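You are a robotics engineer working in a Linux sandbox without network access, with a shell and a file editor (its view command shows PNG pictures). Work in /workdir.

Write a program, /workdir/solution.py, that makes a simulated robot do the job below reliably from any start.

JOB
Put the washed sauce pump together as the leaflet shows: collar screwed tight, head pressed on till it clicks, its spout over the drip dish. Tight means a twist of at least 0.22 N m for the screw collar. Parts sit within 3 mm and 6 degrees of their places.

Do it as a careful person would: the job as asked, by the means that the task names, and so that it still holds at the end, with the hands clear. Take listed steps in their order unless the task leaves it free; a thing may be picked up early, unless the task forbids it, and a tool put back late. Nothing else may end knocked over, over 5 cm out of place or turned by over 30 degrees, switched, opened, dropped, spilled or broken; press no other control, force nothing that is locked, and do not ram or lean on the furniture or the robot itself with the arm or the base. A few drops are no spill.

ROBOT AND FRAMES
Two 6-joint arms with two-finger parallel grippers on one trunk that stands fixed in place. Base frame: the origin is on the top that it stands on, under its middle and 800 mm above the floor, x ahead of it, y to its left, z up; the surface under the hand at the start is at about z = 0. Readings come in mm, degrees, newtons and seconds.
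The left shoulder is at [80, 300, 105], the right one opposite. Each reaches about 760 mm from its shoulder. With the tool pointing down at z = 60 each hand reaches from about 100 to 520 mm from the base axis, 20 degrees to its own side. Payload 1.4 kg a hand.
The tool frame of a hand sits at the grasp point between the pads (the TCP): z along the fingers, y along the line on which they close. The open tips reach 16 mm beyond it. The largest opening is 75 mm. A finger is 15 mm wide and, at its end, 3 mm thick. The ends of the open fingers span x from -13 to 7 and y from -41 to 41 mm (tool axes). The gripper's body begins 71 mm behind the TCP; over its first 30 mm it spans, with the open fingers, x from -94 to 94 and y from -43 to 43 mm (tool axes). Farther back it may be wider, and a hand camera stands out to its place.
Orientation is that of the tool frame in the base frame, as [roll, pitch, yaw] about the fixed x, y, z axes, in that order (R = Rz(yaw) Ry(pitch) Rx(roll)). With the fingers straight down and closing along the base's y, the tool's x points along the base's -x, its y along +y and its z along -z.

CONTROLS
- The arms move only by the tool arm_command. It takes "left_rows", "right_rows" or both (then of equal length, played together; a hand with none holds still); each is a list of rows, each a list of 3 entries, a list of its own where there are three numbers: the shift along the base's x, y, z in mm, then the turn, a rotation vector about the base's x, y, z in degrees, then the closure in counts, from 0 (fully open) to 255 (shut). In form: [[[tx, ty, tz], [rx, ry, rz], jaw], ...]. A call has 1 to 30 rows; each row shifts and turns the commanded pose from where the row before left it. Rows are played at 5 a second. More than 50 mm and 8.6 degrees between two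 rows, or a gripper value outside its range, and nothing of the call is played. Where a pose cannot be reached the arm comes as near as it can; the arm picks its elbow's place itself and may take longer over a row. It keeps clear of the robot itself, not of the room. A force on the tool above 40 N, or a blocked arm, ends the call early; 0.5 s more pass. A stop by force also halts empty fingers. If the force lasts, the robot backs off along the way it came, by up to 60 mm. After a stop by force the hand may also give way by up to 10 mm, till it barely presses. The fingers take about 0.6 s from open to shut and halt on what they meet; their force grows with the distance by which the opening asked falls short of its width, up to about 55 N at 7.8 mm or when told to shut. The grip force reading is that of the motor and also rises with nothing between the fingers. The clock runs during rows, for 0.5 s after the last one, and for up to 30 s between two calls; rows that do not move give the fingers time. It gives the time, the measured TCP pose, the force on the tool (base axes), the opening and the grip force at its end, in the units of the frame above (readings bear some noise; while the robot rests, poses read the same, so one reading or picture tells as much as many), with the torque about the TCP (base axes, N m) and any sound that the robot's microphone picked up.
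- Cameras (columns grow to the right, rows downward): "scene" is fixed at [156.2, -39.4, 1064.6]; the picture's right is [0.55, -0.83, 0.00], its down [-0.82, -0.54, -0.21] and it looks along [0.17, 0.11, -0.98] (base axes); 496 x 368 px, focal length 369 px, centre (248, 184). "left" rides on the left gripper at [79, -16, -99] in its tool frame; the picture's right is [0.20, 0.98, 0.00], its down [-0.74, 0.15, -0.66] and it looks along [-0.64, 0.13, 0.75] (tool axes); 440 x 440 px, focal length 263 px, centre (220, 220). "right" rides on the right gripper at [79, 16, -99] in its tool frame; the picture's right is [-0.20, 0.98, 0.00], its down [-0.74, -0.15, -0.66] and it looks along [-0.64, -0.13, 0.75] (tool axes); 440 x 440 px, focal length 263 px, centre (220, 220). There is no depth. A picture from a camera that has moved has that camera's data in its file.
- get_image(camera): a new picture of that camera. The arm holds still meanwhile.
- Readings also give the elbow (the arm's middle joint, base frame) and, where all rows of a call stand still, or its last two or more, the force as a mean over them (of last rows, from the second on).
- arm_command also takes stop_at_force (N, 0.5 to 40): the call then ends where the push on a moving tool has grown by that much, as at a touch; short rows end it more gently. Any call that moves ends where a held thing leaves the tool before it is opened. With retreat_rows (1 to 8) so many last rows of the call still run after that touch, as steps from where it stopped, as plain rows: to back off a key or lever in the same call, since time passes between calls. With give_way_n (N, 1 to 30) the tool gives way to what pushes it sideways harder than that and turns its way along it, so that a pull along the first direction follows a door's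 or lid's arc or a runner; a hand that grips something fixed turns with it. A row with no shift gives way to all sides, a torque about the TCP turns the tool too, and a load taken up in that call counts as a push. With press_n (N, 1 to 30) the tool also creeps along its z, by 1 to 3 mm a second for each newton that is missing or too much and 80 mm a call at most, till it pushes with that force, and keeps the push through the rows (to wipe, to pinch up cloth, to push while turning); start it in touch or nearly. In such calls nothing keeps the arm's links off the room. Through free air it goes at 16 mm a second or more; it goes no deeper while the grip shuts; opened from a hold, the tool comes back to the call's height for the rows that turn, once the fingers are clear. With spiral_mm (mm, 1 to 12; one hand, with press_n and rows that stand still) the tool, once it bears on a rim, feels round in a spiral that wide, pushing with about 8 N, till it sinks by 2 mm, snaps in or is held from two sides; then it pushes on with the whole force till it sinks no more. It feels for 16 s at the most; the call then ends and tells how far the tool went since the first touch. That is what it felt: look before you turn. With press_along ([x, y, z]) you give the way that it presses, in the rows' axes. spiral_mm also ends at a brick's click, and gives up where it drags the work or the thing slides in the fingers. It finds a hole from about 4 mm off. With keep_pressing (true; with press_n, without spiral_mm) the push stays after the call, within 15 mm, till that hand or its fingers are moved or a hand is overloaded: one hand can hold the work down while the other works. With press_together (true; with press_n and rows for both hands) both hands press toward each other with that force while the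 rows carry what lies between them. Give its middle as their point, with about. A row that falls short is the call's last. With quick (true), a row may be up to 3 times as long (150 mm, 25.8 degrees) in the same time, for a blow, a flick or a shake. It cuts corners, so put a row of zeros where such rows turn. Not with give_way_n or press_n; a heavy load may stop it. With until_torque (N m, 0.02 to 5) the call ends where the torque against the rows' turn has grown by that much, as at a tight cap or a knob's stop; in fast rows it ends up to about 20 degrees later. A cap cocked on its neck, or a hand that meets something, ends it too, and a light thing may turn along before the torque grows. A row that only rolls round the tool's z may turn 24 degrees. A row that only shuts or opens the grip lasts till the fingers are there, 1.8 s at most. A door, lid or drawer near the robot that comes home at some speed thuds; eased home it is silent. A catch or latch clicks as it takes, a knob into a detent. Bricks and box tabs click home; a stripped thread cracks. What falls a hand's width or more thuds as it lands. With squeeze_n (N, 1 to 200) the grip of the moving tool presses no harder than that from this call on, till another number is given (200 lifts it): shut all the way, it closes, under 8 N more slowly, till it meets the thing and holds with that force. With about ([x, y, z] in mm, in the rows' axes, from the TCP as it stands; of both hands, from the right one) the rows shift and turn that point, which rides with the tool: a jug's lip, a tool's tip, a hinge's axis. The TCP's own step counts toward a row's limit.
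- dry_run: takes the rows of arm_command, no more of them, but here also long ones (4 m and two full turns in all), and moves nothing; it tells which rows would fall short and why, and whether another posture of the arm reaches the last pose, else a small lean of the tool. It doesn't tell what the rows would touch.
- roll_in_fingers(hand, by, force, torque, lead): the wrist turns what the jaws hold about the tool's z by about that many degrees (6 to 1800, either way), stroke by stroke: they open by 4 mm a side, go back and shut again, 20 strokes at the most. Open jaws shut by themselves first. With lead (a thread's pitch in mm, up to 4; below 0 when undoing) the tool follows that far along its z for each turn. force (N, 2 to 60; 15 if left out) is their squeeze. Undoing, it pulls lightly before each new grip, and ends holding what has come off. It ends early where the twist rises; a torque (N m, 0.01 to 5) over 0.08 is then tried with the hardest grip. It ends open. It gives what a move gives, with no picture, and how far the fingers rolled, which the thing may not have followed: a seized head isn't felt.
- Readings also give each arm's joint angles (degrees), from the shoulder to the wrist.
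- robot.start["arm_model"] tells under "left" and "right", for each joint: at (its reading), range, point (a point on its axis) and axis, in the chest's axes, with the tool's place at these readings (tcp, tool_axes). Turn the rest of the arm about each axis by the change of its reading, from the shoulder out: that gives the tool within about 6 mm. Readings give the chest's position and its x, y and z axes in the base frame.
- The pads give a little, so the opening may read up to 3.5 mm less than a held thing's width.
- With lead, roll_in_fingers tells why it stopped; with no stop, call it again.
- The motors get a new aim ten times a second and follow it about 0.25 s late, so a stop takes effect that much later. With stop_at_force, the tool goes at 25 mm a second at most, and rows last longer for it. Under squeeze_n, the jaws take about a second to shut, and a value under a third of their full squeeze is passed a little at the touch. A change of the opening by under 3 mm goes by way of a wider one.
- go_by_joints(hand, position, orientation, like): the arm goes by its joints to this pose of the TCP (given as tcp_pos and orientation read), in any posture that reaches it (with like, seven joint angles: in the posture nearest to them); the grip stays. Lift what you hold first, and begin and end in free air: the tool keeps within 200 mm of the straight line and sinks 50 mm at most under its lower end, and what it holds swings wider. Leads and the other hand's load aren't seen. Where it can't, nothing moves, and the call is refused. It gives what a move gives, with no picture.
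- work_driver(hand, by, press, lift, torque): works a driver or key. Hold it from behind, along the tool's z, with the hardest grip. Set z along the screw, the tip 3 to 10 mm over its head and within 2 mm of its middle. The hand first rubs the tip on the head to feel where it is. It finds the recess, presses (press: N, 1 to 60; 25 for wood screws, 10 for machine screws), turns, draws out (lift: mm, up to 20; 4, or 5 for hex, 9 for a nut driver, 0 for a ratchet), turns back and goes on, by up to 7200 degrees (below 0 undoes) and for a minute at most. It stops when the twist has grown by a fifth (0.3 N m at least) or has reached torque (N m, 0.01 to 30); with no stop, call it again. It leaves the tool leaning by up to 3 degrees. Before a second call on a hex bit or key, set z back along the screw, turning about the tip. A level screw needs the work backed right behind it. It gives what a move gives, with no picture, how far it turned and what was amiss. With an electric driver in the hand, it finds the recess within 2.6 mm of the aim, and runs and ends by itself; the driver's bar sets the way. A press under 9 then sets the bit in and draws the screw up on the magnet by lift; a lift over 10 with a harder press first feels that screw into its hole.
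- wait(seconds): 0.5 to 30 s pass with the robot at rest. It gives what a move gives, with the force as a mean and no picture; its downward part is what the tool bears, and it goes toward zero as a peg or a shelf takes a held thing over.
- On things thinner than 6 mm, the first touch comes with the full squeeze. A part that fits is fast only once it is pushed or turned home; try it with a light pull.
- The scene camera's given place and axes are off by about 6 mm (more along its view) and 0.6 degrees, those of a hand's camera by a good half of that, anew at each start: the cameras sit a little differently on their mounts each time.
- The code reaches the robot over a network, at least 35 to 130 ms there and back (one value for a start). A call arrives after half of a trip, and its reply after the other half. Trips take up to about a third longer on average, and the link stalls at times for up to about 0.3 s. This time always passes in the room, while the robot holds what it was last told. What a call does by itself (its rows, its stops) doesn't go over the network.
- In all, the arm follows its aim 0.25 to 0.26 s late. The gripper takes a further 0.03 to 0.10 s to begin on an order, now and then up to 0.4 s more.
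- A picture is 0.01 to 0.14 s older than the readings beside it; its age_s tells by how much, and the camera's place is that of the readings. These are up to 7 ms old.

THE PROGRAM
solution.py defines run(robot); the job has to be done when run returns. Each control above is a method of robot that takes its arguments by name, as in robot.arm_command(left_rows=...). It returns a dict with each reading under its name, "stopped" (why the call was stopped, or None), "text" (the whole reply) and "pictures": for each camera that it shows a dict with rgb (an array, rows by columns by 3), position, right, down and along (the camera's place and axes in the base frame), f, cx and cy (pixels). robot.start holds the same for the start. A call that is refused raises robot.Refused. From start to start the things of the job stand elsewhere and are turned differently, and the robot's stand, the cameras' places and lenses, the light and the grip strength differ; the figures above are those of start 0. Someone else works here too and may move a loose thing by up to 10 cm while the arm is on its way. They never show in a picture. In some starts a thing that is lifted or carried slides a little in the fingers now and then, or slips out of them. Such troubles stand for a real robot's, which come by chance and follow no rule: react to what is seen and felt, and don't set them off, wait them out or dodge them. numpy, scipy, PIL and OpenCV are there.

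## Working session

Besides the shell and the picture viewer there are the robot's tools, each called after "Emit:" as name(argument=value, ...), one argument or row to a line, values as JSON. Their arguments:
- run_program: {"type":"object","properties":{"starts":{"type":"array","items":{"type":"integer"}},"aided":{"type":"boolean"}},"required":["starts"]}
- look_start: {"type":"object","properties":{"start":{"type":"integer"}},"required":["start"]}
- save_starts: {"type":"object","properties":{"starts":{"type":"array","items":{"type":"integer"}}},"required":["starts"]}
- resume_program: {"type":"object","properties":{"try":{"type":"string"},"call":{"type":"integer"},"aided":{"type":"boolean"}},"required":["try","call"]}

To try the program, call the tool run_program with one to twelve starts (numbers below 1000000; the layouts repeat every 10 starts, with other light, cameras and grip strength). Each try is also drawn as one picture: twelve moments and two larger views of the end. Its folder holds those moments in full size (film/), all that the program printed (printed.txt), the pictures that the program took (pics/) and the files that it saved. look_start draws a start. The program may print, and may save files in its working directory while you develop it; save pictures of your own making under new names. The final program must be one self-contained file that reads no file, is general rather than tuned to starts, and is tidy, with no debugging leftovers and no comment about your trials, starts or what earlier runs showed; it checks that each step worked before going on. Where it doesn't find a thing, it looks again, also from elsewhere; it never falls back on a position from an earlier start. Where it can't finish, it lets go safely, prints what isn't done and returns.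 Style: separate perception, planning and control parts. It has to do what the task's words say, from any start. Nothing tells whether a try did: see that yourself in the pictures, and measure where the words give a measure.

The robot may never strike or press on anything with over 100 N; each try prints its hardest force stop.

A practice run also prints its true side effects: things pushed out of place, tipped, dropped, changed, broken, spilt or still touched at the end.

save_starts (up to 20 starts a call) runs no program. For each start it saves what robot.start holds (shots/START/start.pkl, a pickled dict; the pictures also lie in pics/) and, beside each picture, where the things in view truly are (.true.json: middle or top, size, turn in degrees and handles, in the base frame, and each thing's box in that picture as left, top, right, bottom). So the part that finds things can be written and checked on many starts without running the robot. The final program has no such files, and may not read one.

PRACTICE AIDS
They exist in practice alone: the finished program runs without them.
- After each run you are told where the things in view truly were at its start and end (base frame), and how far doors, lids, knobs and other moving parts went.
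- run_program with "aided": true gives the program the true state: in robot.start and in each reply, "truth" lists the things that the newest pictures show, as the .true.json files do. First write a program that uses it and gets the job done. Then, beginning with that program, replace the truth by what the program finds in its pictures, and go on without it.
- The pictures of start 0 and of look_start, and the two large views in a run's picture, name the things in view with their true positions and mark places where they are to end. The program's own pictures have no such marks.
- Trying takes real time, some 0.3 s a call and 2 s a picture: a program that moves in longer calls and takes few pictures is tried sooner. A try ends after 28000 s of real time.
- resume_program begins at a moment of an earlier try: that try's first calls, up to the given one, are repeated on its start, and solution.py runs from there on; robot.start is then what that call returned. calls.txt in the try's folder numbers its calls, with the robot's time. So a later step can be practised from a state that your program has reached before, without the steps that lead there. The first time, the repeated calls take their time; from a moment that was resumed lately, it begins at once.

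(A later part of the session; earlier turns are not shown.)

```bash
cd /workdir && cat dev/src/60_plan.py
```

```text
# =====================================================================================
# Planning: room to move, grasps, views and routes
# =====================================================================================

class NoWay(Trouble):
    """The arm cannot get there."""


@lru_cache(maxsize=None)
def hand_balls(gap):
    """Balls (x, y, z, radius) around the gripper and its camera; all but the fingertips have some slack."""
    finger = [(x, 1.5, 14.5, 1.8) for x in (-10, -2.5, 5)] + [(x, 2.5, 4, 2.5) for x in (-15, -5, 5)] + \
        [(x, 4, -10, 5) for x in (-23, -10, 3)] + [(x, 7, -25, 9) for x in (-33, -16, 0)] + \
        [(x, 11, -45, 14) for x in (-46, -24, -2)]
    balls = [(x, side * (gap / 2 + y), z, r) for x, y, z, r in finger for side in (1, -1)]
    balls += [(x, y, -84, 27) for x in (-72, -40, -6) for y in (-40, 0, 40)]
    balls += [(-44, 0, z, 44) for z in (-125, -166, -200)]
    return np.array(balls + [(82, 14, -104, 24), (82, -14, -104, 24), (45, 0, -112, 24)])


def arm_balls(hand, q, gap):
    """Centres and radii of balls around an arm, for any number of postures."""
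    points, axes, tool = chain(hand, q)
    shoulder, elbow, wrist, hub = (points[..., j, :] for j in range(1, 5))
    bracket = elbow + 55 * unit(np.cross(wrist - elbow, axes[..., 2, :]))
    links = [bracket + t * (wrist - bracket) for t in (0, 0.25, 0.5, 0.75, 1)]
    links += [0.4 * shoulder + 0.6 * elbow, elbow, hub, hub + 70 * axes[..., 4, :]]
    balls = hand_balls(round(gap))
    return np.concatenate([tool(balls[:, :3]), np.stack(links, -2)], -2), np.r_[balls[:, 3], [50] * len(links)]


MOUNTS = Shape().drum(45, 0, 1100, (30, 0)).drum(72, 0, 150, (60, 300)).drum(72, 0, 150, (60, -300))
LEAFLET = Shape().box(400, 620, -100, 330, (200, 0))
LEFT_BORDER = Shape().box(900, 400, -100, 1000, (330, 520)).drum(42, 0, 60, (-50, 255)).box(290, 60, 0, 32, (165, 248))


class Room:
    """All that one arm has to keep clear of, as things stand now or with the other arm parked."""

    def __init__(self, belief, hand, without=(), parked=False):
        self.hand, self.belief = hand, belief
        board = belief.pose("board").p
        self.obstacles = [(MOUNTS, Pose()), (RISER, Pose(board)), (LEFT_BORDER, Pose(board)),
                          (LEAFLET, Pose((board[0] + 215, board[1] - 50, CLOTH_Z), spin(1, rad(15))))]
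        self.obstacles += [(SHAPES[name], belief.pose(name)) for name in belief.things()
                           if name not in without and belief.root(name) != hand]
        self.load = [belief.value[name](SHAPES[name].cloud) for name in belief.things()
                     if name not in without and belief.parent[name] == hand]
        other = other_hand(hand)
        centres, radii = arm_balls(other, PARKED[other] if parked else belief.joints[other], belief.gaps[other])
        self.other = centres[radii > 12], radii[radii > 12] + 15

    def distance(self, points, radii):
        """For each ball, its least distance to anything."""
        least = points[..., 2].copy()
        for shape, pose in self.obstacles:
            local = pose.local(points)
            near = norm(local - shape.middle, axis=-1) - shape.extent - radii < 40
            if near.any():
                least[near] = np.minimum(least[near], shape.distance(local[near]))
        apart = cdist(points.reshape(-1, 3), self.other[0]) - self.other[1]
        return np.minimum(least, apart.min(1).reshape(least.shape)) - radii

    def distances(self, q, gap, floor=-np.inf):
        """How far the balls of the arm and its load stay from everything in these true postures, and above a floor."""
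        points, radii = arm_balls(self.hand, q, gap)
        for cloud in self.load:
            points = np.concatenate([points, forward(self.hand, q)(cloud)], -2)
            radii = np.r_[radii, np.zeros(len(cloud))]
        shoulder, elbow = np.moveaxis(chain(self.hand, q)[0][..., 1:3, None, :], -3, 0)
        out, along = points - shoulder, unit(elbow - shoulder)
        upper_arm = norm(out - along * (out * along).sum(-1, keepdims=True).clip(0, LINKS[1, 2]), axis=-1) - 52
        apart = np.minimum(self.distance(points, radii), np.where(radii < 30, upper_arm - radii, np.inf))
        return np.concatenate([apart, points[..., 2] - radii - floor], -1)

    def clearance(self, q, gap, floor):
        return self.distances(q, gap, floor).min(-1)

    def merit(self, stages, slant=0.3):
        """Rates candidates that each pass through some stages of (tool poses, gap). Unfit ones get -inf.

        The line on which the fingers close may slant by so much.
        """
        postures, margins = zip(*(inverse(self.hand, tool) for tool, _ in stages))
        margin = np.degrees(np.min(margins, 0))
        fit = (margin > 1) & (np.abs(np.array(postures) - postures[0]).max((0, -1)) < rad(50))
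        fit &= (np.abs(stages[0][0].R[..., 2, 1]) <= slant) & (wrist_reach(self.hand, np.array(postures)).min(0) > 55)
        tips, body = np.full(margin.shape, 3.0), np.full(margin.shape, 12.0)
        for q, (_, gap) in zip(postures, stages):
            if fit.any():
                distances = self.distances(q[fit], gap)
                tips[fit] = np.minimum(tips[fit], distances[:, :FINGERTIP_BALLS].min(1))
                body[fit] = np.minimum(body[fit], distances[:, FINGERTIP_BALLS:].min(1))
                fit &= np.minimum(tips, body) > -3
        merit = np.interp(margin, (1, 4, 14), (-3, 1, 3.5)) + np.interp(tips, (-3, 0.5, 3), (-7, 0, 1)) + \
            np.interp(body, (-3, 0.5, 12), (-7, 0, 3))
        return np.where(fit, merit, -np.inf)

    def route(self, goal, gap, floor):
        """Postures (as read) by which the arm gets to `goal` above the loose things, with as much room as there is."""
        error = self.belief.value[self.hand][OFFSET]
        ends = np.array([self.belief.joints[self.hand], goal])
        at_ends, tips = self.distances(ends + error, gap, floor), forward(self.hand, ends).p
        for seed, (room, growth) in enumerate(((20, 0.2), (14, 0.1), (9, 0.04), (5, 0))):
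            def free(q):
                away = cdist(forward(self.hand, q).p, tips) + 100 * cdist(q, ends)
                needed = np.minimum(room, (at_ends - 2 + growth * away[..., None]).min(1))
                return (self.distances(q + error, gap, floor) >= needed).all(1) & (wrist_reach(self.hand, q) > 50)

            path = connect(ends, self.waypoints(ends, seed), free)
            if path:
                return path
        raise NoWay(f"the {self.hand} arm finds no free way")

    def waypoints(self, ends, seed):
        """Postures above and behind both ends, and random ones in between."""
        random, tools = np.random.default_rng(seed), forward(self.hand, ends)
        near = [inverse(self.hand, tools.moved(up * UP - back * tools.axis))[0]
                for up, back in ((30, 0), (60, 0), (100, 0), (20, 40), (60, 60))]
        between = ends[0] + np.outer(random.uniform(-0.2, 1.2, 600).clip(0, 1), ends[1] - ends[0])
        scatter = random.standard_normal((600, 6)) * random.uniform(0.05, 0.5, (600, 1))
        nodes = np.vstack([*near, PARKED[self.hand], between + scatter])
        return nodes[(np.minimum(nodes - JOINT_LOW, JOINT_HIGH - nodes) > rad(3)).all(1)]


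def connect(ends, nodes, free):
    """The cheapest chain of straight, free joint moves from one end to the other; None if there is none."""
    def passable(a, b):
        return free(np.linspace(a, b, 3 + int(np.abs(a - b).max() / rad(1.5)))).all()

    if passable(*ends):
        return [ends[1]]
    nodes = np.vstack([ends, nodes[free(nodes)][:90]])
    cost, checked = cdist(nodes * JOINT_EFFORT, nodes * JOINT_EFFORT) ** 1.2 + 0.15, set()
    for _ in range(300):
        before = dijkstra(cost, indices=1, return_predecessors=True)[1]
        if before[0] < 0:
            break
        path = [0]
        while path[-1] != 1:
            path.append(before[path[-1]])
        for a, b in zip(path, path[1:]):
            if (a, b) not in checked and not passable(nodes[a], nodes[b]):
                cost[a, b] = cost[b, a] = 0
                break
            checked.add((a, b))
        else:
            return list(nodes[path[1:]])
    return None


FINGERTIP_BALLS = 18
TRAVEL_Z, SURVEY_Z = 85.0, 150.0
JOINT_EFFORT = np.array([1, 1, 1, 0.6, 0.6, 0.3])
PARKED = {"left": inverse("left", Pose((275, 305, 385), tool_axes(0, rad(-62))))[0],
          "right": inverse("right", Pose((255, -400, 290), tool_axes(rad(-20), rad(-42))))[0]}


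def other_hand(hand):
    return HANDS[hand == "left"]


@dataclass(frozen=True)
class Grip:
    """A way to hold a part: across `width` at `height` on the z axis of a frame in it, `bite` beyond the TCP.

    The pads lay the part's axes named in `squares` parallel to them; `across` limits the headings by their cosine.
    """
    width: float
    height: float
    bite: float
    bonus: float = 0.0
    squares: tuple = (2,)
    across: tuple = (0.0, 1.0)
    pad_x: float = -3.0
    frame: Pose = Pose()

    @property
    def point(self):
        return self.frame(self.height * UP)

    @property
    def opening(self):
        return min(self.width + 22, FULL_OPENING)


@dataclass(frozen=True)
class Part:
    """Where a part belongs on its base. It first meets something `entry` above that seat and is let go `drop` above."""
    base: str
    seat: tuple
    entry: float
    drop: float
    symmetry: int
    grips: tuple
    over_stem: bool = False


ROUND = 36
PARTS = {
    "dish": Part("stand", (*POCKET_AT, 7.5), 7, 0, 2,
                 (Grip(68.7, 19.5, 7, 1, (1, 2), (0, 0.01)), Grip(68.7, 19.5, 10, 0, (1, 2), (0, 0.01)),
                  Grip(48.5, 19.5, 7, 1, (0, 2), (0.999, 1)))),
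    "lid": Part("stand", (*PAN_AT, 90), 10, 0, 2, (Grip(38.8, 23, 8, 1), Grip(38.8, 24, 10))),
    "barrel": Part("lid", (0, 0, -56), 85, 14, ROUND, (Grip(37.3, 86.5, 6, 1, ()), Grip(27.3, 68, 6))),
    "ball": Part("barrel", (0, 0, 4), 84, 85, ROUND,
                 (Grip(14, 7, 11, 1, (), pad_x=-1), Grip(14, 7, 12, 0, (), pad_x=1))),
    "spring": Part("barrel", (0, 0, 20), 68, 53, ROUND, (Grip(18.4, 31, 6, 1), Grip(18.4, 32, 10))),
    "piston": Part("barrel", (0, 0, 60), 28, 0, ROUND, (Grip(10, 62, 4, 1), Grip(10, 62, 11))),
    "collar": Part("lid", (0, 0, 26), 39, 0, ROUND, (Grip(52.3, 12, 6, 1), Grip(52.3, 12, 9)), True),
    "head": Part("stand", (*PAN_AT, 152), 13, 0, 1, (Grip(39, 27.5, 4, 1, ()),), True),
}
PASSING_GRIPS = {"dish": (Grip(68.7, 9, 7, 0, (1, 2), (0, 0.01)), Grip(48.5, 9, 7, 1, (0, 2), (0.999, 1))),
                 "collar": (Grip(52.3, 8, 6),),
                 "head": tuple(Grip(9.7, 44, bite, 13 - bite, (1,), frame=Pose(21 * UP, spin(0, np.pi / 2)))
                               for bite in (12, 13))}
COLLAR_TIGHT_Z, HEAD_CATCH, HEAD_DEPTH = 17.5, 6.0, 16.5
HEADINGS = rad(np.arange(ROUND) * 360 / ROUND)
LEANS = rad([-165, -150, -130, -115, -100, -90, -80, -70, -60, -50, -43, -36, -30, -24, -17, -10, 0, 10, 20, 35, 45, 55,
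             65, 80, 95, 110, 120, 130, 150, 165, 180])
HOVER, CLEAR, STAND_OFF, BACK_OFF, LIFT = 7.0, 19.0, 55.0, 35.0, 45.0


def seat_error(belief, name):
    """How a part lies against its seat: its shift, its tilt, and its turn from the nearest way that fits."""
    part = PARTS[name]
    pose = (belief.pose(part.base) @ Pose(part.seat)).inv() @ belief.pose(name)
    turn = 0.0 if part.symmetry == ROUND else wrap(pose.yaw, 2 * np.pi / part.symmetry)
    return pose.p, np.arccos(min(pose.axis[2], 1)), turn


@dataclass
class Grasp:
    merit: float = -np.inf
    hand: str = None
    grip: Grip = None
    tool: Pose = None


def grasp_poses(grip):
    """Tool poses in the part's frame, by lean and heading."""
    R = tool_axes(HEADINGS[None], LEANS[:, None])
    return grip.frame @ Pose(grip.height * UP - R @ (grip.pad_x, 0, grip.bite), R)


@lru_cache(maxsize=None)
def grasp_merits(name, grip):
    """Rates the grasps on the part alone: only the pads may touch it, and a spout should be out of the way."""
    tools, balls = grasp_poses(grip), hand_balls(round(grip.width + 3))
    fit = (SHAPES[name].distance(tools(balls[:, :3])) - balls[:, 3]).min(-1) > -0.5
    fit &= (grip.across[0] <= np.abs(np.cos(HEADINGS))) & (np.abs(np.cos(HEADINGS)) <= grip.across[1])
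    merits = np.where(fit, grip.bonus - np.minimum(4 * (LEANS[:, None] - rad(-10)) ** 2, 3), -np.inf)
    if name == "head":
        shut, *coming = (gripper_shape(round(gap)).distance(backed(tools, away).inv()(SPOUT)).min(-1) for gap, away in
                         ((grip.width + 3, 0), (grip.opening, 0), (grip.opening, 12), (grip.opening, 25)))
        merits = np.where((shut > 1.5) & (np.min(coming, 0) > 5.5), merits - np.interp(shut, (2, 6), (1.5, 0)), -np.inf)
        eyes = tools(MOUNT["left"].p * (1, 0, 1))
        merits -= 3 * (np.abs(np.arctan2(eyes[..., 0], -eyes[..., 1])) < rad(27)) * (grip in PARTS[name].grips)
    return merits


def backed(tool, distance):
    return tool.moved(-distance * tool.axis)


def sunk(point):
    """How much lower than on the cloth a part lies that is gripped at this point."""
    return max(CLOTH_Z + 5 - point[2], 0)


def pick_merits(room, pose, grip):
    """Rates the grasps on a part that lies at `pose`, by lean and heading."""
    tools, lower = pose @ grasp_poses(grip), sunk(pose(grip.point))
    stages = [(backed(tools, d), grip.opening) for d in (0, 15, 35, STAND_OFF + lower)]
    stages += [(tools.moved(h * UP), grip.width) for h in (LIFT / 2, LIFT + lower)]
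    return room.merit(stages) - 30 * tools.R[..., 2, 1] ** 2


def place_merits(room, grip, tools, axis, entry, drop):
    """Rates tool poses that have the part on its seat."""
    last = tools.moved(drop * axis)
    stages = [(tools.moved(h * axis), grip.width) for h in (drop, (drop + entry) / 2, entry + CLEAR)]
    return room.merit(stages + [(backed(last, d), grip.opening) for d in (0, 15, BACK_OFF)])


def seat_merits(room, name, grip):
    """Rates the grasps by how well they let the part be put on its seat."""
    part = PARTS[name]
    seat = room.belief.pose(part.base) @ Pose(part.seat)
    merits = place_merits(room, grip, seat @ grasp_poses(grip), seat.axis, part.entry, part.drop)
    return np.max([np.roll(merits, shift, 1) for shift in range(0, ROUND, ROUND // part.symmetry)], 0)


def best_grasp(name, merits):
    """The best grasp on a part, given ratings of the room that the arm has, by (hand, grip)."""
    merits = {(hand, grip): merit + grasp_merits(name, grip) for (hand, grip), merit in merits.items()}
    hand, grip = max(merits, key=lambda key: merits[key].max())
    choice = np.unravel_index(merits[hand, grip].argmax(), merits[hand, grip].shape)
    return Grasp(merits[hand, grip][choice], hand, grip, grasp_poses(grip)[choice])


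def surface_under(belief, points):
    """The height of the board or the cloth under each set of points; NaN across an edge."""
    board = belief.pose("board")
    beyond = np.abs(board.local(points)[..., :2]).max(-1) - BOARD_SIZE / 2
    on_cloth = (beyond > 2) & (points[..., 0] > board.p[0] - 125) & (np.abs(points[..., 1] - board.p[1]) < 300)
    return np.select([(beyond < -2).all(-1), on_cloth.all(-1)], [BOARD_Z, CLOTH_Z], np.nan)


def footprint(cloud):
    """Points round and all over the ground that a thing covers."""
    hull = ConvexHull(cloud[:, :2])
    rim = cloud[hull.vertices, :2]
    rim = np.vstack([np.linspace(a, b, 1 + int(norm(b - a) / 12), endpoint=False)
                     for a, b in zip(rim, np.roll(rim, 1, 0))])
    grid = np.mgrid[-96:97:12, -96:97:12].reshape(2, -1).T
    inside = (grid @ hull.equations[:, :2].T + hull.equations[:, 2]).max(1) < -4
    return np.pad(np.vstack([rim, grid[inside]]), ((0, 0), (0, 1)))


def free_spots(belief, name, attitude, count):
    """Some well-spread places between the arms to set the part down, each with the turns that fit there."""
    room, board, spots = Room(belief, "left", [name], parked=True), belief.pose("board").p, []
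    cloud = Pose(np.zeros((ROUND, 3)), spin(2, HEADINGS))(footprint(attitude(SHAPES[name].cloud)))
    sizes = np.zeros(cloud.shape[1])
    for x in np.arange(-110, 170, 15):
        for y in np.arange(-250, 130, 15):
            points = cloud + (board[0] + x, board[1] + y, 0)
            heights = surface_under(belief, points)
            if np.isfinite(heights).any():
                z = np.nanmax(heights)
                low, middle, high = (room.distance(points + (BOARD_Z + h) * UP, sizes).min(1) for h in (6, 18, 40))
                clear = (heights == z) & (low > 5.5) & (middle > 12) & (high > 15)
                if clear.any():
                    spot = standing(board[0] + x, board[1] + y, z)
                    spots.append((norm(spot.p[:2] - (330, 20)) - 2 * clear.sum() - 3 * high[clear].mean(), spot, clear))
    chosen = []
    for _, spot, clear in sorted(spots, key=lambda entry: entry[0]):
        if all(norm(spot.p - other.p) > 35 for other, _ in chosen):
            chosen.append((spot, clear))
    return chosen[:count]


def stopovers(belief, name, overturned):
    """Poses in which the part may be set down, each with the turns about its own axis that fit."""
    found = free_spots(belief, name, Pose(), 14)
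    if overturned and name in FALLEN:
        for spot, clear in free_spots(belief, name, FALLEN[name][0], 4):
            found += [(spot @ Pose(R=spin(2, heading)) @ FALLEN[name][0], np.ones(ROUND, bool))
                      for heading in HEADINGS[::3][clear[::3]]]
    return found


def fresh_pick_merits(rooms, name, grips, failed):
    """Rates the grasps on a loose part by (hand, grip), lower where they are like ones that failed."""
    picking = {(hand, grip): pick_merits(room, room.belief.pose(name), grip)
               for hand, room in rooms.items() for grip in grips}
    for grasp in failed:
        shun(picking, grasp, (0.5, 2.5))
    return picking


def shun(merits, grasp, penalties):
    """Lowers the ratings of a hand's grasps: by the first penalty if unlike the given one, up to the second."""
    for hand, grip in merits:
        likeness = (grasp_poses(grip).R * grasp.tool.R).sum((-1, -2))
        merits[hand, grip] -= (hand == grasp.hand) * np.interp(likeness, (2.3, 3), penalties)


def plan_transfer(belief, name, failed):
    """A grasp that takes the part to its seat, or to the other hand, or to a spot (also returned) on the way."""
    rooms = {hand: Room(belief, hand, [name], parked=True) for hand in HANDS}
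    picking = fresh_pick_merits(rooms, name, PARTS[name].grips, failed)
    ways = list(picking)
    seating = {way: seat_merits(rooms[way[0]], name, way[1]) for way in ways}
    best = best_grasp(name, {way: picking[way] + seating[way] for way in ways})
    if best.merit > 8:
        return best, None
    overturned = belief.pose(name).axis[2] < 0.7
    if overturned and name in PASSING_GRIPS:
        with suppress(NoWay):
            return plan_passing(belief, name, fresh_pick_merits(rooms, name, PASSING_GRIPS[name], failed)), None
    merit, goal = best.merit + 3, None
    for spot, clear in stopovers(belief, name, overturned):
        there = {way: pick_merits(rooms[way[0]], spot, way[1]) for way in ways}
        for turn in np.flatnonzero(clear):
            first, second = (best_grasp(name, {way: other[way] + np.roll(there[way], -turn, 1) for way in ways})
                             for other in (picking, seating))
            both = min(first.merit + 3, second.merit) + 0.1 * (first.merit + second.merit - 26)
            if both > merit:
                merit, best, goal = both, first, spot @ Pose(R=spin(2, HEADINGS[turn]))
    if not np.isfinite(best.merit):
        raise Trouble(f"neither hand can take the {name} to its place")
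    return best, goal


def hands_apart(tools, gap, other_tool, other_gap):
    """For each tool pose, how far that hand stays from another one."""
    balls, others = hand_balls(round(gap)), hand_balls(round(other_gap))
    centres = tools(balls[:, :3])
    apart = (cdist(centres.reshape(-1, 3), other_tool(others[:, :3])) - others[:, 3]).min(1)
    return (apart.reshape(centres.shape[:-1]) - balls[:, 3]).min(-1)


def plan_meeting(belief, name, held):
    """A pose in the air where the other hand can take over a part that is held by this grasp, and how it does."""
    taker, random = other_hand(held.hand), np.random.default_rng(0)
    rooms = {hand: Room(belief, hand, [name], parked=True) for hand in HANDS}
    places = Pose(random.uniform((240, -130, 150), (420, 170, 280), (12000, 3)),
                  Rotation.from_quat(random.standard_normal((12000, 4))).as_matrix())
    leaving = [(backed(held.tool, d), held.grip.width + 24) for d in (0, 15, BACK_OFF)]
    giving = rooms[held.hand].merit([(places @ tool, gap) for tool, gap in leaving], 1) - places.p[:, 2] / 80
    places, giving = places[giving > 3], giving[giving > 3]
    taking = {}
    for grip in PARTS[name].grips:
        tools = grasp_poses(grip)
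        apart = np.min([hands_apart(backed(tools, d), grip.opening, held.tool, held.grip.width) for d in (0, 20, 45)] +
                       [hands_apart(tools, grip.width, *stage) for stage in leaving], 0)
        onward = np.maximum(seat_merits(rooms[taker], name, grip), np.where(np.abs(LEANS) < rad(37), -4, -20)[:, None])
        taking[taker, grip] = np.where(apart > 3, onward + np.interp(apart, (3, 20), (0, 5)), -np.inf)
    own, sizes = arm_balls(held.hand, inverse(held.hand, places @ held.tool)[0], held.grip.width)
    best = (-np.inf,)
    for _ in range(25 if len(giving) else 0):
        grasp = best_grasp(name, taking)
        shun(taking, grasp, (0, 1.5))
        tools = places @ grasp.tool
        merits = rooms[taker].merit([(backed(tools, d), grasp.grip.opening) for d in (0, STAND_OFF)], 1)
        other, radii = arm_balls(taker, inverse(taker, tools)[0], grasp.grip.opening)
        links = norm(own[:, sizes > 40, None] - other[:, None, radii > 40], axis=-1).min((1, 2))
        merits += giving + grasp.merit + np.interp(links, (110, 170), (-20, 0))
        best = max(best, (merits.max(), places[merits.argmax()], grasp), key=lambda entry: entry[0])
    if best[0] < 0:
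        raise NoWay(f"the hands cannot pass the {name} between them")
    return best[1:]


def plan_passing(belief, name, picking):
    """A grasp on an overturned part from which the other hand can take it over the right way up."""
    for _ in range(8):
        grasp = best_grasp(name, picking)
        shun(picking, grasp, (0.5, 4))
        if np.isfinite(grasp.merit):
            with suppress(NoWay):
                plan_meeting(belief, name, grasp)
                return grasp
    raise NoWay(f"the {name} cannot be turned over")


def plan_rest(belief, name, hand, grip):
    """A free spot on which a hand can set down the part that it holds."""
    room, best = Room(belief, hand, [name], parked=True), (-np.inf, None)
    for spot, clear in stopovers(belief, name, True):
        poses = spot @ Pose(np.zeros((clear.sum(), 3)), spin(2, HEADINGS[clear]))
        merits = place_merits(room, grip, poses @ belief.value[name].inv(), UP, 6, 0) + 6 * spot.axis[2]
        best = max(best, (merits.max(), poses[merits.argmax()]), key=lambda entry: entry[0])
    if best[1] is None:
        raise NoWay(f"there is no room to set the {name} down")
    return best[1]


def plan_strokes(belief, grip):
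    """Hand, lean and the first and last heading (in the lid's frame) of the longest stroke round the collar."""
    tools = belief.pose("lid") @ Pose(belief.value["collar"].p) @ grasp_poses(grip)
    best = (0,)
    for hand in HANDS:
        merits = Room(belief, hand, ["collar"], parked=True).merit(
            [(tools, FULL_OPENING), (tools.moved(-4 * UP), FULL_OPENING), (backed(tools, BACK_OFF), FULL_OPENING)])
        q = inverse(hand, tools)[0]
        for least in (3, 0, -4):
            fit = (merits > least) & (np.abs(q - np.roll(q, 1, 1)).max(-1) < rad(25))
            for i, j in np.argwhere(fit):
                steps = np.roll(fit[i], -j)[:15].cumprod().sum() - 1
                if steps > 2:
                    best = max(best, (20 + 2 * least + steps - 6 * abs(LEANS[i]), hand, LEANS[i],
                                      HEADINGS[j] + HEADINGS[steps], HEADINGS[j]))
    if len(best) == 1:
        raise Trouble("neither hand can turn the collar")
    return best[1:]


def view_poses(hand, targets, distances, random):
    """Random tool poses whose camera has the targets in the free part of its picture."""
    count = len(targets)
    R = tool_axes(random.uniform(-np.pi, np.pi, count), random.uniform(rad(-60), rad(50), count)) @ \
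        spin(0, random.normal(0, 0.2, count))
    sight = unit(np.c_[random.uniform(-0.3, 0.3, count), random.uniform(-0.5, -0.25, count), np.ones(count)])
    away = -(R @ MOUNT[hand].R @ sight[..., None])[..., 0]
    tools = Pose(targets + distances[:, None] * away - R @ MOUNT[hand].p, R)
    q, margin = inverse(hand, tools)
    fit = (margin > rad(7)) & (wrist_reach(hand, q) > 70)
    return tools[fit], q[fit], away[fit], distances[fit]


def plan_view(belief, hand, name, target, prefer, keep_off=()):
    """Readings at which the hand's camera sees a thing at `target`. `prefer` rates the directions to look from."""
    random, count, room = np.random.default_rng(2), 30000, Room(belief, hand)
    screens = [(shape, at) for shape, at, _ in belief.blockers(hand, name)
               if shape.distance(at.local(target)) > 3 and norm(at.p - belief.pose(hand).p) > 1]
    tools, q, away, distance = view_poses(hand, np.tile(target, (count, 1)), random.uniform(130, 400, count), random)
    merit = prefer(away) - distance / 100 - 0.3 * norm((q - belief.joints[hand]) * JOINT_EFFORT, axis=1)
    eyes = target + distance[:, None] * away
    for batch in np.array_split(np.argsort(-merit), 1 + len(merit) // 300):
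        for i in batch[room.clearance(q[batch], FULL_OPENING, TRAVEL_Z) > 22]:
            points, radii = arm_balls(hand, q[i], FULL_OPENING)
            if all((cdist(points, centres) - radii[:, None] - sizes).min() > 35 for centres, sizes in keep_off) and \
                    not any(shape.hides(at.local(target[None]), at.local(eyes[i]), 1.0)[0] for shape, at in screens):
                return belief.readings_for(hand, tools[i])
    raise NoWay(f"the {hand} camera has no view of that")


def plan_survey(belief, hands, cells, count, floor, distances, seed):
    """Postures, as (hand, readings), from which the cameras together see the cells best."""
    random, views = np.random.default_rng(seed), []
    screens = [(shape, at) for shape, at, _ in belief.blockers("scene") if shape in (SHAPES["stand"], RISER)]
    for hand in hands:
        tools, q, _, _ = view_poses(hand, random.choice(cells, 9000), random.uniform(*distances, 9000), random)
        for i in np.flatnonzero(Room(belief, hand, parked=True).clearance(q[:900], FULL_OPENING, floor) > 25):
            camera = tools[i] @ MOUNT[hand]
            local, rays = camera.local(cells), camera.p - cells
            x, y = local[:, :2].T / np.maximum(local[:, 2], 1)
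            free = (np.abs(x) < 0.78) & (y > -0.78) & ((y < -0.2) | ((np.abs(x) < 0.2) & (y < 0.35)))
            for shape, pose in screens:
                free &= ~shape.hides(pose.local(cells), pose.local(camera.p), 0)
            nearness = np.exp(-(norm(rays, axis=1) / (1.25 * distances[1])) ** 2)
            views.append((hand, q[i], free * np.maximum(unit(rays)[:, 2], 0) ** 1.5 * nearness))
    need, chosen = np.ones(len(cells)), []
    for _ in range(count if views else 0):
        hand, q, quality = max(views, key=lambda view: view[2] @ need)
        need = need * (1 - quality) ** 2.5
        chosen.append((hand, q))
        views = [view for view in views if view[0] != hand or np.abs(view[1] - q).max() > rad(25)] or views
    return chosen
```

```bash
cd /workdir && cat dev/src/70_control.py; cat dev/wrap.py; cat dev/build.sh; cat dev/x_turn.py
```

```text
# =====================================================================================
# Control: rows for the arms
# =====================================================================================

STICTION = rad([0.33, 0.5, -0.55, 0.5, 0.35, 0.33])
SETTLING = np.outer([0.8, -0.65, 0.5, -0.4, 0.3, -0.2, 0.1, 0], rad([0.7, 1, -1, 1, 1, 1]))
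STIFFNESS = np.array([80.0, 80, 80, 10, 10, 10])


class Stopped(Trouble):
    """The robot ended a move early."""


def eased(count):
    """Shares of the way for about `count` rows that start and end gently."""
    steps = np.r_[0.5, np.ones(max(int(np.ceil(count - 1.2)), 0)), 0.5, 0.2]
    return np.cumsum(steps) / steps.sum()


def trembling(postures):
    """The postures with a small tremor, which keeps the joints from sticking."""
    postures = np.vstack([postures, postures[-1], postures[-1], postures[-1]])
    sizes = 0.7 * (-1.0) ** np.arange(len(postures))
    sizes[-2:] *= (0.8, 0)
    return postures + np.outer(sizes, STICTION)


class Arms:
    """Moves the arms and keeps the belief's readings up to date."""

    def __init__(self, robot, belief):
        self.robot, self.belief, self.reply = robot, belief, robot.start
        self.aim, self.opening = copy.deepcopy(belief.joints), dict.fromkeys(HANDS, FULL_OPENING)
        self.last_moved, self.sounds = HANDS[0], ""

    def command(self, hand, rows, **options):
        """Sends one call. Gives the reason if it ends early."""
        try:
            reply = self.robot.arm_command(**{hand + "_rows": rows}, **options)
        except self.robot.Refused as refusal:
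            return str(refusal)
        self.reply, self.last_moved = reply, hand
        self.sounds += str(reply.get("heard") or "")
        self.belief.read({hand: read_joints(reply, hand) for hand in HANDS},
                         {hand: reply[hand + "_finger_gap"] for hand in HANDS})
        return reply["stopped"] or next((reply[key] for key in reply if "out of reach" in key), None)

    def shoot(self, camera):
        data = self.robot.get_image(camera=camera)["pictures"][camera]
        return Shot(camera, data, dict(self.belief.joints), dict(self.belief.gaps))

    def play(self, hand, postures, openings=None, **options):
        """Sends the postures as rows. Raises Stopped if the robot ends them early."""
        poses = forward(hand, np.vstack([self.aim[hand], postures]))
        openings = np.broadcast_to(self.opening[hand] if openings is None else openings, len(postures))
        steps = [poses[i + 1].twist_from(poses[i]) for i in range(len(postures))]
        if any(norm(step[:3]) > 49.5 or norm(step[3:]) > rad(8.55) for step in steps):
            raise NoWay(f"the {hand} arm cannot move that way")
        rows = [[step[:3].tolist(), np.degrees(step[3:]).tolist(), round(255 * (1 - opening / FULL_OPENING))]
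                for step, opening in zip(steps, openings)]
        self.opening[hand] = float(openings[-1])
        for first in range(0, len(rows), 30):
            reason = self.command(hand, rows[first:first + 30], **options)
            if reason:
                self.rest(hand)
                raise Stopped(reason)
        self.aim[hand] = np.array(postures[-1])

    def rest(self, hand):
        """Takes the posture that the arm has come to as the one that it was told."""
        self.aim[hand] = self.belief.joints[hand].copy()

    def settle(self, hand, postures, share=1.0):
        """Plays the postures and ends with a fading shake, which frees the joints.

        So much of what they are then still off is taken as lasting, and made up for from then on.
        """
        self.play(hand, np.vstack([postures, postures[-1] + SETTLING]))
        self.aim[hand] += share * (self.belief.joints[hand] - self.aim[hand])

    def travel(self, hand, goal, opening=None, floor=TRAVEL_Z):
        """Goes to the readings `goal` by a free way."""
        postures = [self.aim[hand]]
        for q in Room(self.belief, hand).route(goal, max(self.belief.gaps[hand], opening or 0), floor):
            poses = forward(hand, np.linspace(postures[-1], q, 11))
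            steps = np.array([poses[i + 1].twist_from(poses[i]) for i in range(10)])
            count = 10 * max(norm(steps[:, :3], axis=1).max() / 36, norm(steps[:, 3:], axis=1).max() / rad(8),
                             np.abs(q - postures[-1]).max() / rad(80))
            postures += list(postures[-1] + np.outer(eased(count), q - postures[-1]))
        self.play(hand, np.array(postures[1:] + [goal]), opening)

    def line(self, hand, tool, step):
        """Postures along the straight way to a true tool pose."""
        start = forward(hand, self.aim[hand])
        twist = forward(hand, self.belief.readings_for(hand, tool)).twist_from(start)
        shares = eased(max(norm(twist[:3]) / step, norm(twist[3:]) / rad(min(step, 6))))
        postures, margins = inverse(hand, Pose(start.p + np.outer(shares, twist[:3]),
                                               exp(np.outer(shares, twist[3:])) @ start.R))
        if margins.min() < rad(-2):
            raise NoWay(f"the {hand} hand cannot reach there")
        return postures

    def steer(self, hand, tool, share=1.0):
        """Goes straight to a pose in free air, as exactly as may be."""
        self.settle(hand, self.line(hand, tool, 10.0), share)

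    def creep(self, hand, tool, step=2.5):
        """Goes slowly and straight, near things or in touch with them."""
        self.play(hand, trembling(self.line(hand, tool, step)))

    def correct(self, hand, tool):
        """Creeps on by most of what the tool is still off a pose; the rest of that is chance."""
        self.creep(hand, self.told(hand).moved(0.65 * (tool.p - self.belief.pose(hand).p)))

    def turn(self, hand, postures, torque):
        """Plays postures that turn something. Tells whether it came to resist with that torque (N m)."""
        try:
            self.play(hand, postures, until_torque=torque)
        except Stopped as stop:
            if "torque" not in str(stop):
                raise
            return True
        return False

    def exerted(self, hand, point):
        """The force (N) of the hand as measured, and its torque (N m) about a point."""
        force, torque = (-np.array(self.reply[f"{hand}_wrist_{what}"]) for what in ("force", "torque"))
        return force, torque + np.cross(self.belief.pose(hand).p - point, force) / 1000

    def ease(self, hand, goal):
        """Takes the aim gently to other joint angles, while the hand holds on to something fixed."""
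        start = self.aim[hand]
        step = forward(hand, goal).twist_from(forward(hand, start))
        shares = eased(max(norm(step[:3]) / 12, norm(step[3:]) / rad(3), 3))
        self.play(hand, np.vstack([trembling(start + np.outer(shares, goal - start)), goal, goal]))

    def bear(self, hand, point, force, torque=(0, 0, 0)):
        """Pushes and twists at a point of something fixed: the soft joints are aimed on by what is still missing.

        Across the wanted directions, where much of the reading is friction, only half of that is made up for.
        """
        force, torque = ((missing + unit(wanted) * (unit(wanted) @ missing)) / 2 for wanted, missing in
                         zip(np.array([force, torque]), np.subtract((force, torque), self.exerted(hand, point))))
        points, axes, tool = chain(hand, self.belief.joints[hand])
        levers = np.cross(axes, tool(self.belief.pose(hand).local(point)) - points) / 1000
        self.ease(hand, self.aim[hand] + (levers @ force + axes @ torque) / STIFFNESS)

    def relax(self, hand):
        """Stops pushing and twisting."""
        self.ease(hand, self.belief.joints[hand])

    def told(self, hand):
        """The true tool pose that the arm is aiming at."""
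        return self.belief.tool(hand, self.aim[hand])[0]

    def jaws(self, hand, *openings):
        self.play(hand, np.tile(self.aim[hand], (len(openings), 1)), np.clip(openings, 0, FULL_OPENING))

    def let_go(self, hand):
        """Opens the fingers gently and draws them straight back, from wherever that lets them go."""
        self.jaws(hand, *(self.belief.gaps[hand] + np.array([-1, 3, 7, 12, 24, 24])))
        self.rest(hand)
        self.steer(hand, backed(self.belief.pose(hand), BACK_OFF))

    def park(self, hand, floor=TRAVEL_Z):
        if np.abs(self.aim[hand] - PARKED[hand]).max() > rad(3):
            self.travel(hand, PARKED[hand], floor=floor)

    def rise(self, hand):
        """Leaves the start pose upward, before anything is known of what lies around."""
        tool = forward(hand, self.aim[hand])
        high = inverse(hand, Pose(tool.p + 90 * UP, tool.R @ spin(1, rad(-20))))[0]
        self.play(hand, np.vstack([a + np.outer(eased(9), b - a)
                                   for a, b in ((self.aim[hand], high), (high, PARKED[hand]))]))


# ---- development wrapper ----
import os, pickle, time, traceback
class Tape:
    def __init__(s, robot):
        s.r, s.start, s.Refused, s.n, s.truth = robot, robot.start, robot.Refused, 0, {}
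        s.f = open('tape.pkl', 'wb'); os.makedirs('raw', exist_ok=True); s.t = 0; s.keep('start', {}, robot.start)
    def keep(s, name, k, o):
        for x in o.get('truth', []): s.truth[x['name']] = x
        s.t = o.get('t', s.t); lean = dict(o, pictures={})
        for c, p in o['pictures'].items():
            cv2.imwrite('raw/%03d_%s.png' % (s.n, c), p['rgb'][..., ::-1]); lean['pictures'][c] = {a: b for a, b in p.items() if a != 'rgb'}
        pickle.dump((name, k, lean), s.f); s.f.flush()
    def __getattr__(s, name):
        def call(**k):
            s.n += 1; o = getattr(s.r, name)(**k); s.keep(name, k, o); return o
        return call
class Dev:
    quiet = False; depth = 0; out = None; job = None; hook = lambda: 0
def say(*a):
    print('%3d %4.0f ' % (Dev.job.robot.n, Dev.job.robot.t) + ' ' * Dev.depth + ' '.join(str(x) for x in a), file=Dev.out, flush=True)
def fmt(v, d=1): return '(' + ' '.join('%.*f' % (d, x) for x in np.ravel(v)) + ')'
def pfmt(p): return fmt(p.p) + fmt(np.degrees(log(swing(UP, p.axis)))[:2]) + '%.0f' % np.degrees(p.yaw)
def brief(x):
    if isinstance(x, Hold): return x.name + ('' if x.seat is None or Dev.job.belief.parent[x.name] not in HANDS else '@' + pfmt(x.offset()))
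    if isinstance(x, Grasp): return '%s m%.1f w%.0f b%.0f lean%.0f' % (x.hand, x.merit, x.grip.width, x.grip.bite, np.degrees(np.arctan2(x.tool.R[2, 0], -x.tool.R[2, 2])))
    if isinstance(x, Pose): return pfmt(x)
    if isinstance(x, Find): return '%.2f %s %s' % (x.rating, x.pose and pfmt(x.pose), 'leaning' * x.leaning)
    if isinstance(x, (float, np.floating)): return '%.2f' % x
    if isinstance(x, (str, int, bool, np.bool_, type(None))): return str(x)
    if isinstance(x, tuple): return '[' + ','.join(brief(y) for y in x) + ']'
    return '.'
def trace(owner, name):
    f = getattr(owner, name) if owner else globals()[name]
    def g(*a, **k):
        say(name, *[brief(x) for x in a[1:]]); Dev.depth += 1; t = time.process_time()
        try: r = f(*a, **k)
        except Exception as e: say('!!', type(e).__name__, e); raise
        finally: Dev.depth -= 1
        if r is not None and brief(r) != '.' or any(isinstance(x, Hold) for x in a): say('->', name, brief(r), *[brief(x) for x in a if isinstance(x, Hold)], '' if owner else '%.1fs' % (time.process_time() - t))
        return r
    setattr(owner, name, g) if owner else globals().__setitem__(name, g)
def instrument():
    for n, f in list(vars(Job).items()):
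        if callable(f) and n not in ('__init__', 'look', 'watch', 'run', 'confirm', 'free_hands', 'seated', 'persist', 'expect_seated'): trace(Job, n)
    Dev.hook()
    for n in ('plan_transfer', 'plan_strokes', 'locate', 'plan_view', 'plan_rest', 'plan_meeting'): trace(None, n)
    shows0, find0 = shows, Survey.find
    def shows1(*a):
        r = shows0(*a); say('shows', a[1], r); return r
    def find(S, *a, **k):
        Dev.quiet = True
        try: return find0(S, *a, **k)
        finally: Dev.quiet = False; truth_state()
    globals()['shows'], Survey.find = shows1, find
    cal0 = Survey.calibrate
    def cal(S): Dev.quiet = True; cal0(S)
    Survey.calibrate = cal
    look0, play0 = Belief.look, Arms.play
    def look(B, pic, upsets=None):
        if B is not Dev.job.belief or Dev.quiet: return look0(B, pic, upsets)
        before = {n: B.value[n] for n in B.things()}; seen = look0(B, pic, upsets); n = Dev.job.robot.n
        mv = {k: B.value[k].twist_from(v) for k, v in before.items()}
        say('look', pic.camera[0], ' '.join(k[:4] + (':%.2f/%d' % (m.support, m.count) if m else ':NO') + ('~' + fmt(np.r_[mv[k][:3], np.degrees(norm(mv[k][3:]))]) if m and (norm(mv[k][:3]) > 1 or norm(mv[k][3:]) > .02) else '') for k, m in seen.items() if m is not None))
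        if hasattr(pic, 'rgb'):
            cv2.imwrite('ov/%03d_%s.jpg' % (n, pic.camera), overlay(pic, B, seen), [1, 82])
            pickle.dump({k: v for k, v in vars(B).items() if k != 'P'} | {'value': {k: (v.p, v.R) if isinstance(v, Pose) else v for k, v in B.value.items()}, 'seen': {k: m and (m.support, m.count) for k, m in seen.items()}}, open('ov/%03d_%s.pkl' % (n, pic.camera), 'wb'))
        return seen
    def play(A, hand, postures, openings=None, **k):
        try: play0(A, hand, postures, openings, **k)
        finally:
            r = A.reply; e = forward(hand, A.belief.joints[hand]).twist_from(forward(hand, postures[-1])); snd = r.get('sound') or r.get('sounds') or r.get('heard') or ''
            say('.', hand[0], len(postures), 'at', fmt(A.belief.pose(hand).p), 'lag', fmt(e[:3]), fmt(np.degrees(e[3:])), 'F', fmt(r[hand + '_wrist_force']), 'T', fmt(r[hand + '_wrist_torque'], 2), 'gap', r[hand + '_finger_gap'], r[hand + '_finger_force'], k or '', r['stopped'] or '', snd, *[w for w in ('click', 'thud', 'crack') if w in r['text']])
    bear0, follow0 = Arms.bear, Belief.follow
    def bear(A, hand, point, *a):
        bear0(A, hand, point, *a); say('bear', *[fmt(x, 2) for x in a], '=>', *[fmt(x, 2) for x in A.exerted(hand, point)])
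    def follow(B, pic, name, upset):
        v = B.value[name]; follow0(B, pic, name, upset)
        if B.value[name] is not v: t = B.value[name].twist_from(v); say('UPSET', name, fmt(t[:3]), fmt(np.degrees(t[3:])))
    Belief.look, Arms.play, Arms.bear, Belief.follow = look, play, bear, follow
def truth_state():
    B = Dev.job.belief
    for x in Dev.job.robot.truth.values():
        n = TN.get(x['name'])
        if n and n in B.things() and 'size' in x:
            c = B.pose(n)((0, -33.5 if n == 'head' else 0, x['size'][2] / 2))
            say('  truth', n, x['centre'], x['yaw'], x['tilt'], 'belief off', fmt(c - x['centre']), 'rel', pfmt(B.value[n]))
        elif n: say('  truth', n, x['centre'], x.get('yaw'), x.get('tilt'))
def save_state(job, name):
    B, A = job.belief, job.arms
    pickle.dump(dict(n=job.robot.n, aim=A.aim, opening=A.opening, last=A.last_moved, belief=vars(B) | {'value': {k: (v.p, v.R) if isinstance(v, Pose) else v for k, v in B.value.items()}}), open('state_%s.pkl' % name, 'wb'))
def load_state(job, path):
    d = pickle.load(open(path, 'rb')); B, A = job.belief, job.arms; vars(B).update(d['belief'])
    B.value = {k: Pose(*v) if isinstance(v, tuple) else v for k, v in B.value.items()}; A.aim, A.opening, A.last_moved = d['aim'], d['opening'], d['last']
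def dev_run(robot):
    os.makedirs('ov', exist_ok=True); Dev.out = open('trace.txt', 'w'); tape = Tape(robot)
    instrument(); init0, fit0 = Job.__init__, Job.fit
    def init(job, r): Dev.job = job; init0(job, r)
    def fit(job, name):
        if job.hold is None and not os.path.exists('state_%s.pkl' % name): save_state(job, name)
        fit0(job, name); truth_state()
    Job.__init__, Job.fit = init, fit
    try: real_run(tape)
    except Exception: say(traceback.format_exc()); print(traceback.format_exc()[-300:])
    truth_state(); say('END cpu', time.process_time(), 'MB', __import__('resource').getrusage(0).ru_maxrss // 1024)
real_run, run = run, dev_run
cd /workdir/dev
if [ "$1" = final ]; then cat src/[0-9]*.py > ../solution.py
else (cat src/[0-9]*.py util.py; echo "AIDED_INIT=${1:-0}"; cat wrap.py $2) > ../solution.py; fi

_bring = Job.bring
def _b(job, hold, base, seat, *a):
    if hold.name == 'head' and base and not hasattr(Dev, 'turned'):
        Dev.turned = 1; k = int(abs(job.robot.start['pictures']['scene']['position'][0]) * 10) % 4
        seat = seat @ Pose(R=spin(2, rad([14, -14, 7, -24][k]))); say('MISAIM', [14, -14, 7, -24][k])
    _bring(job, hold, base, seat, *a)
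Job.bring = _b
```

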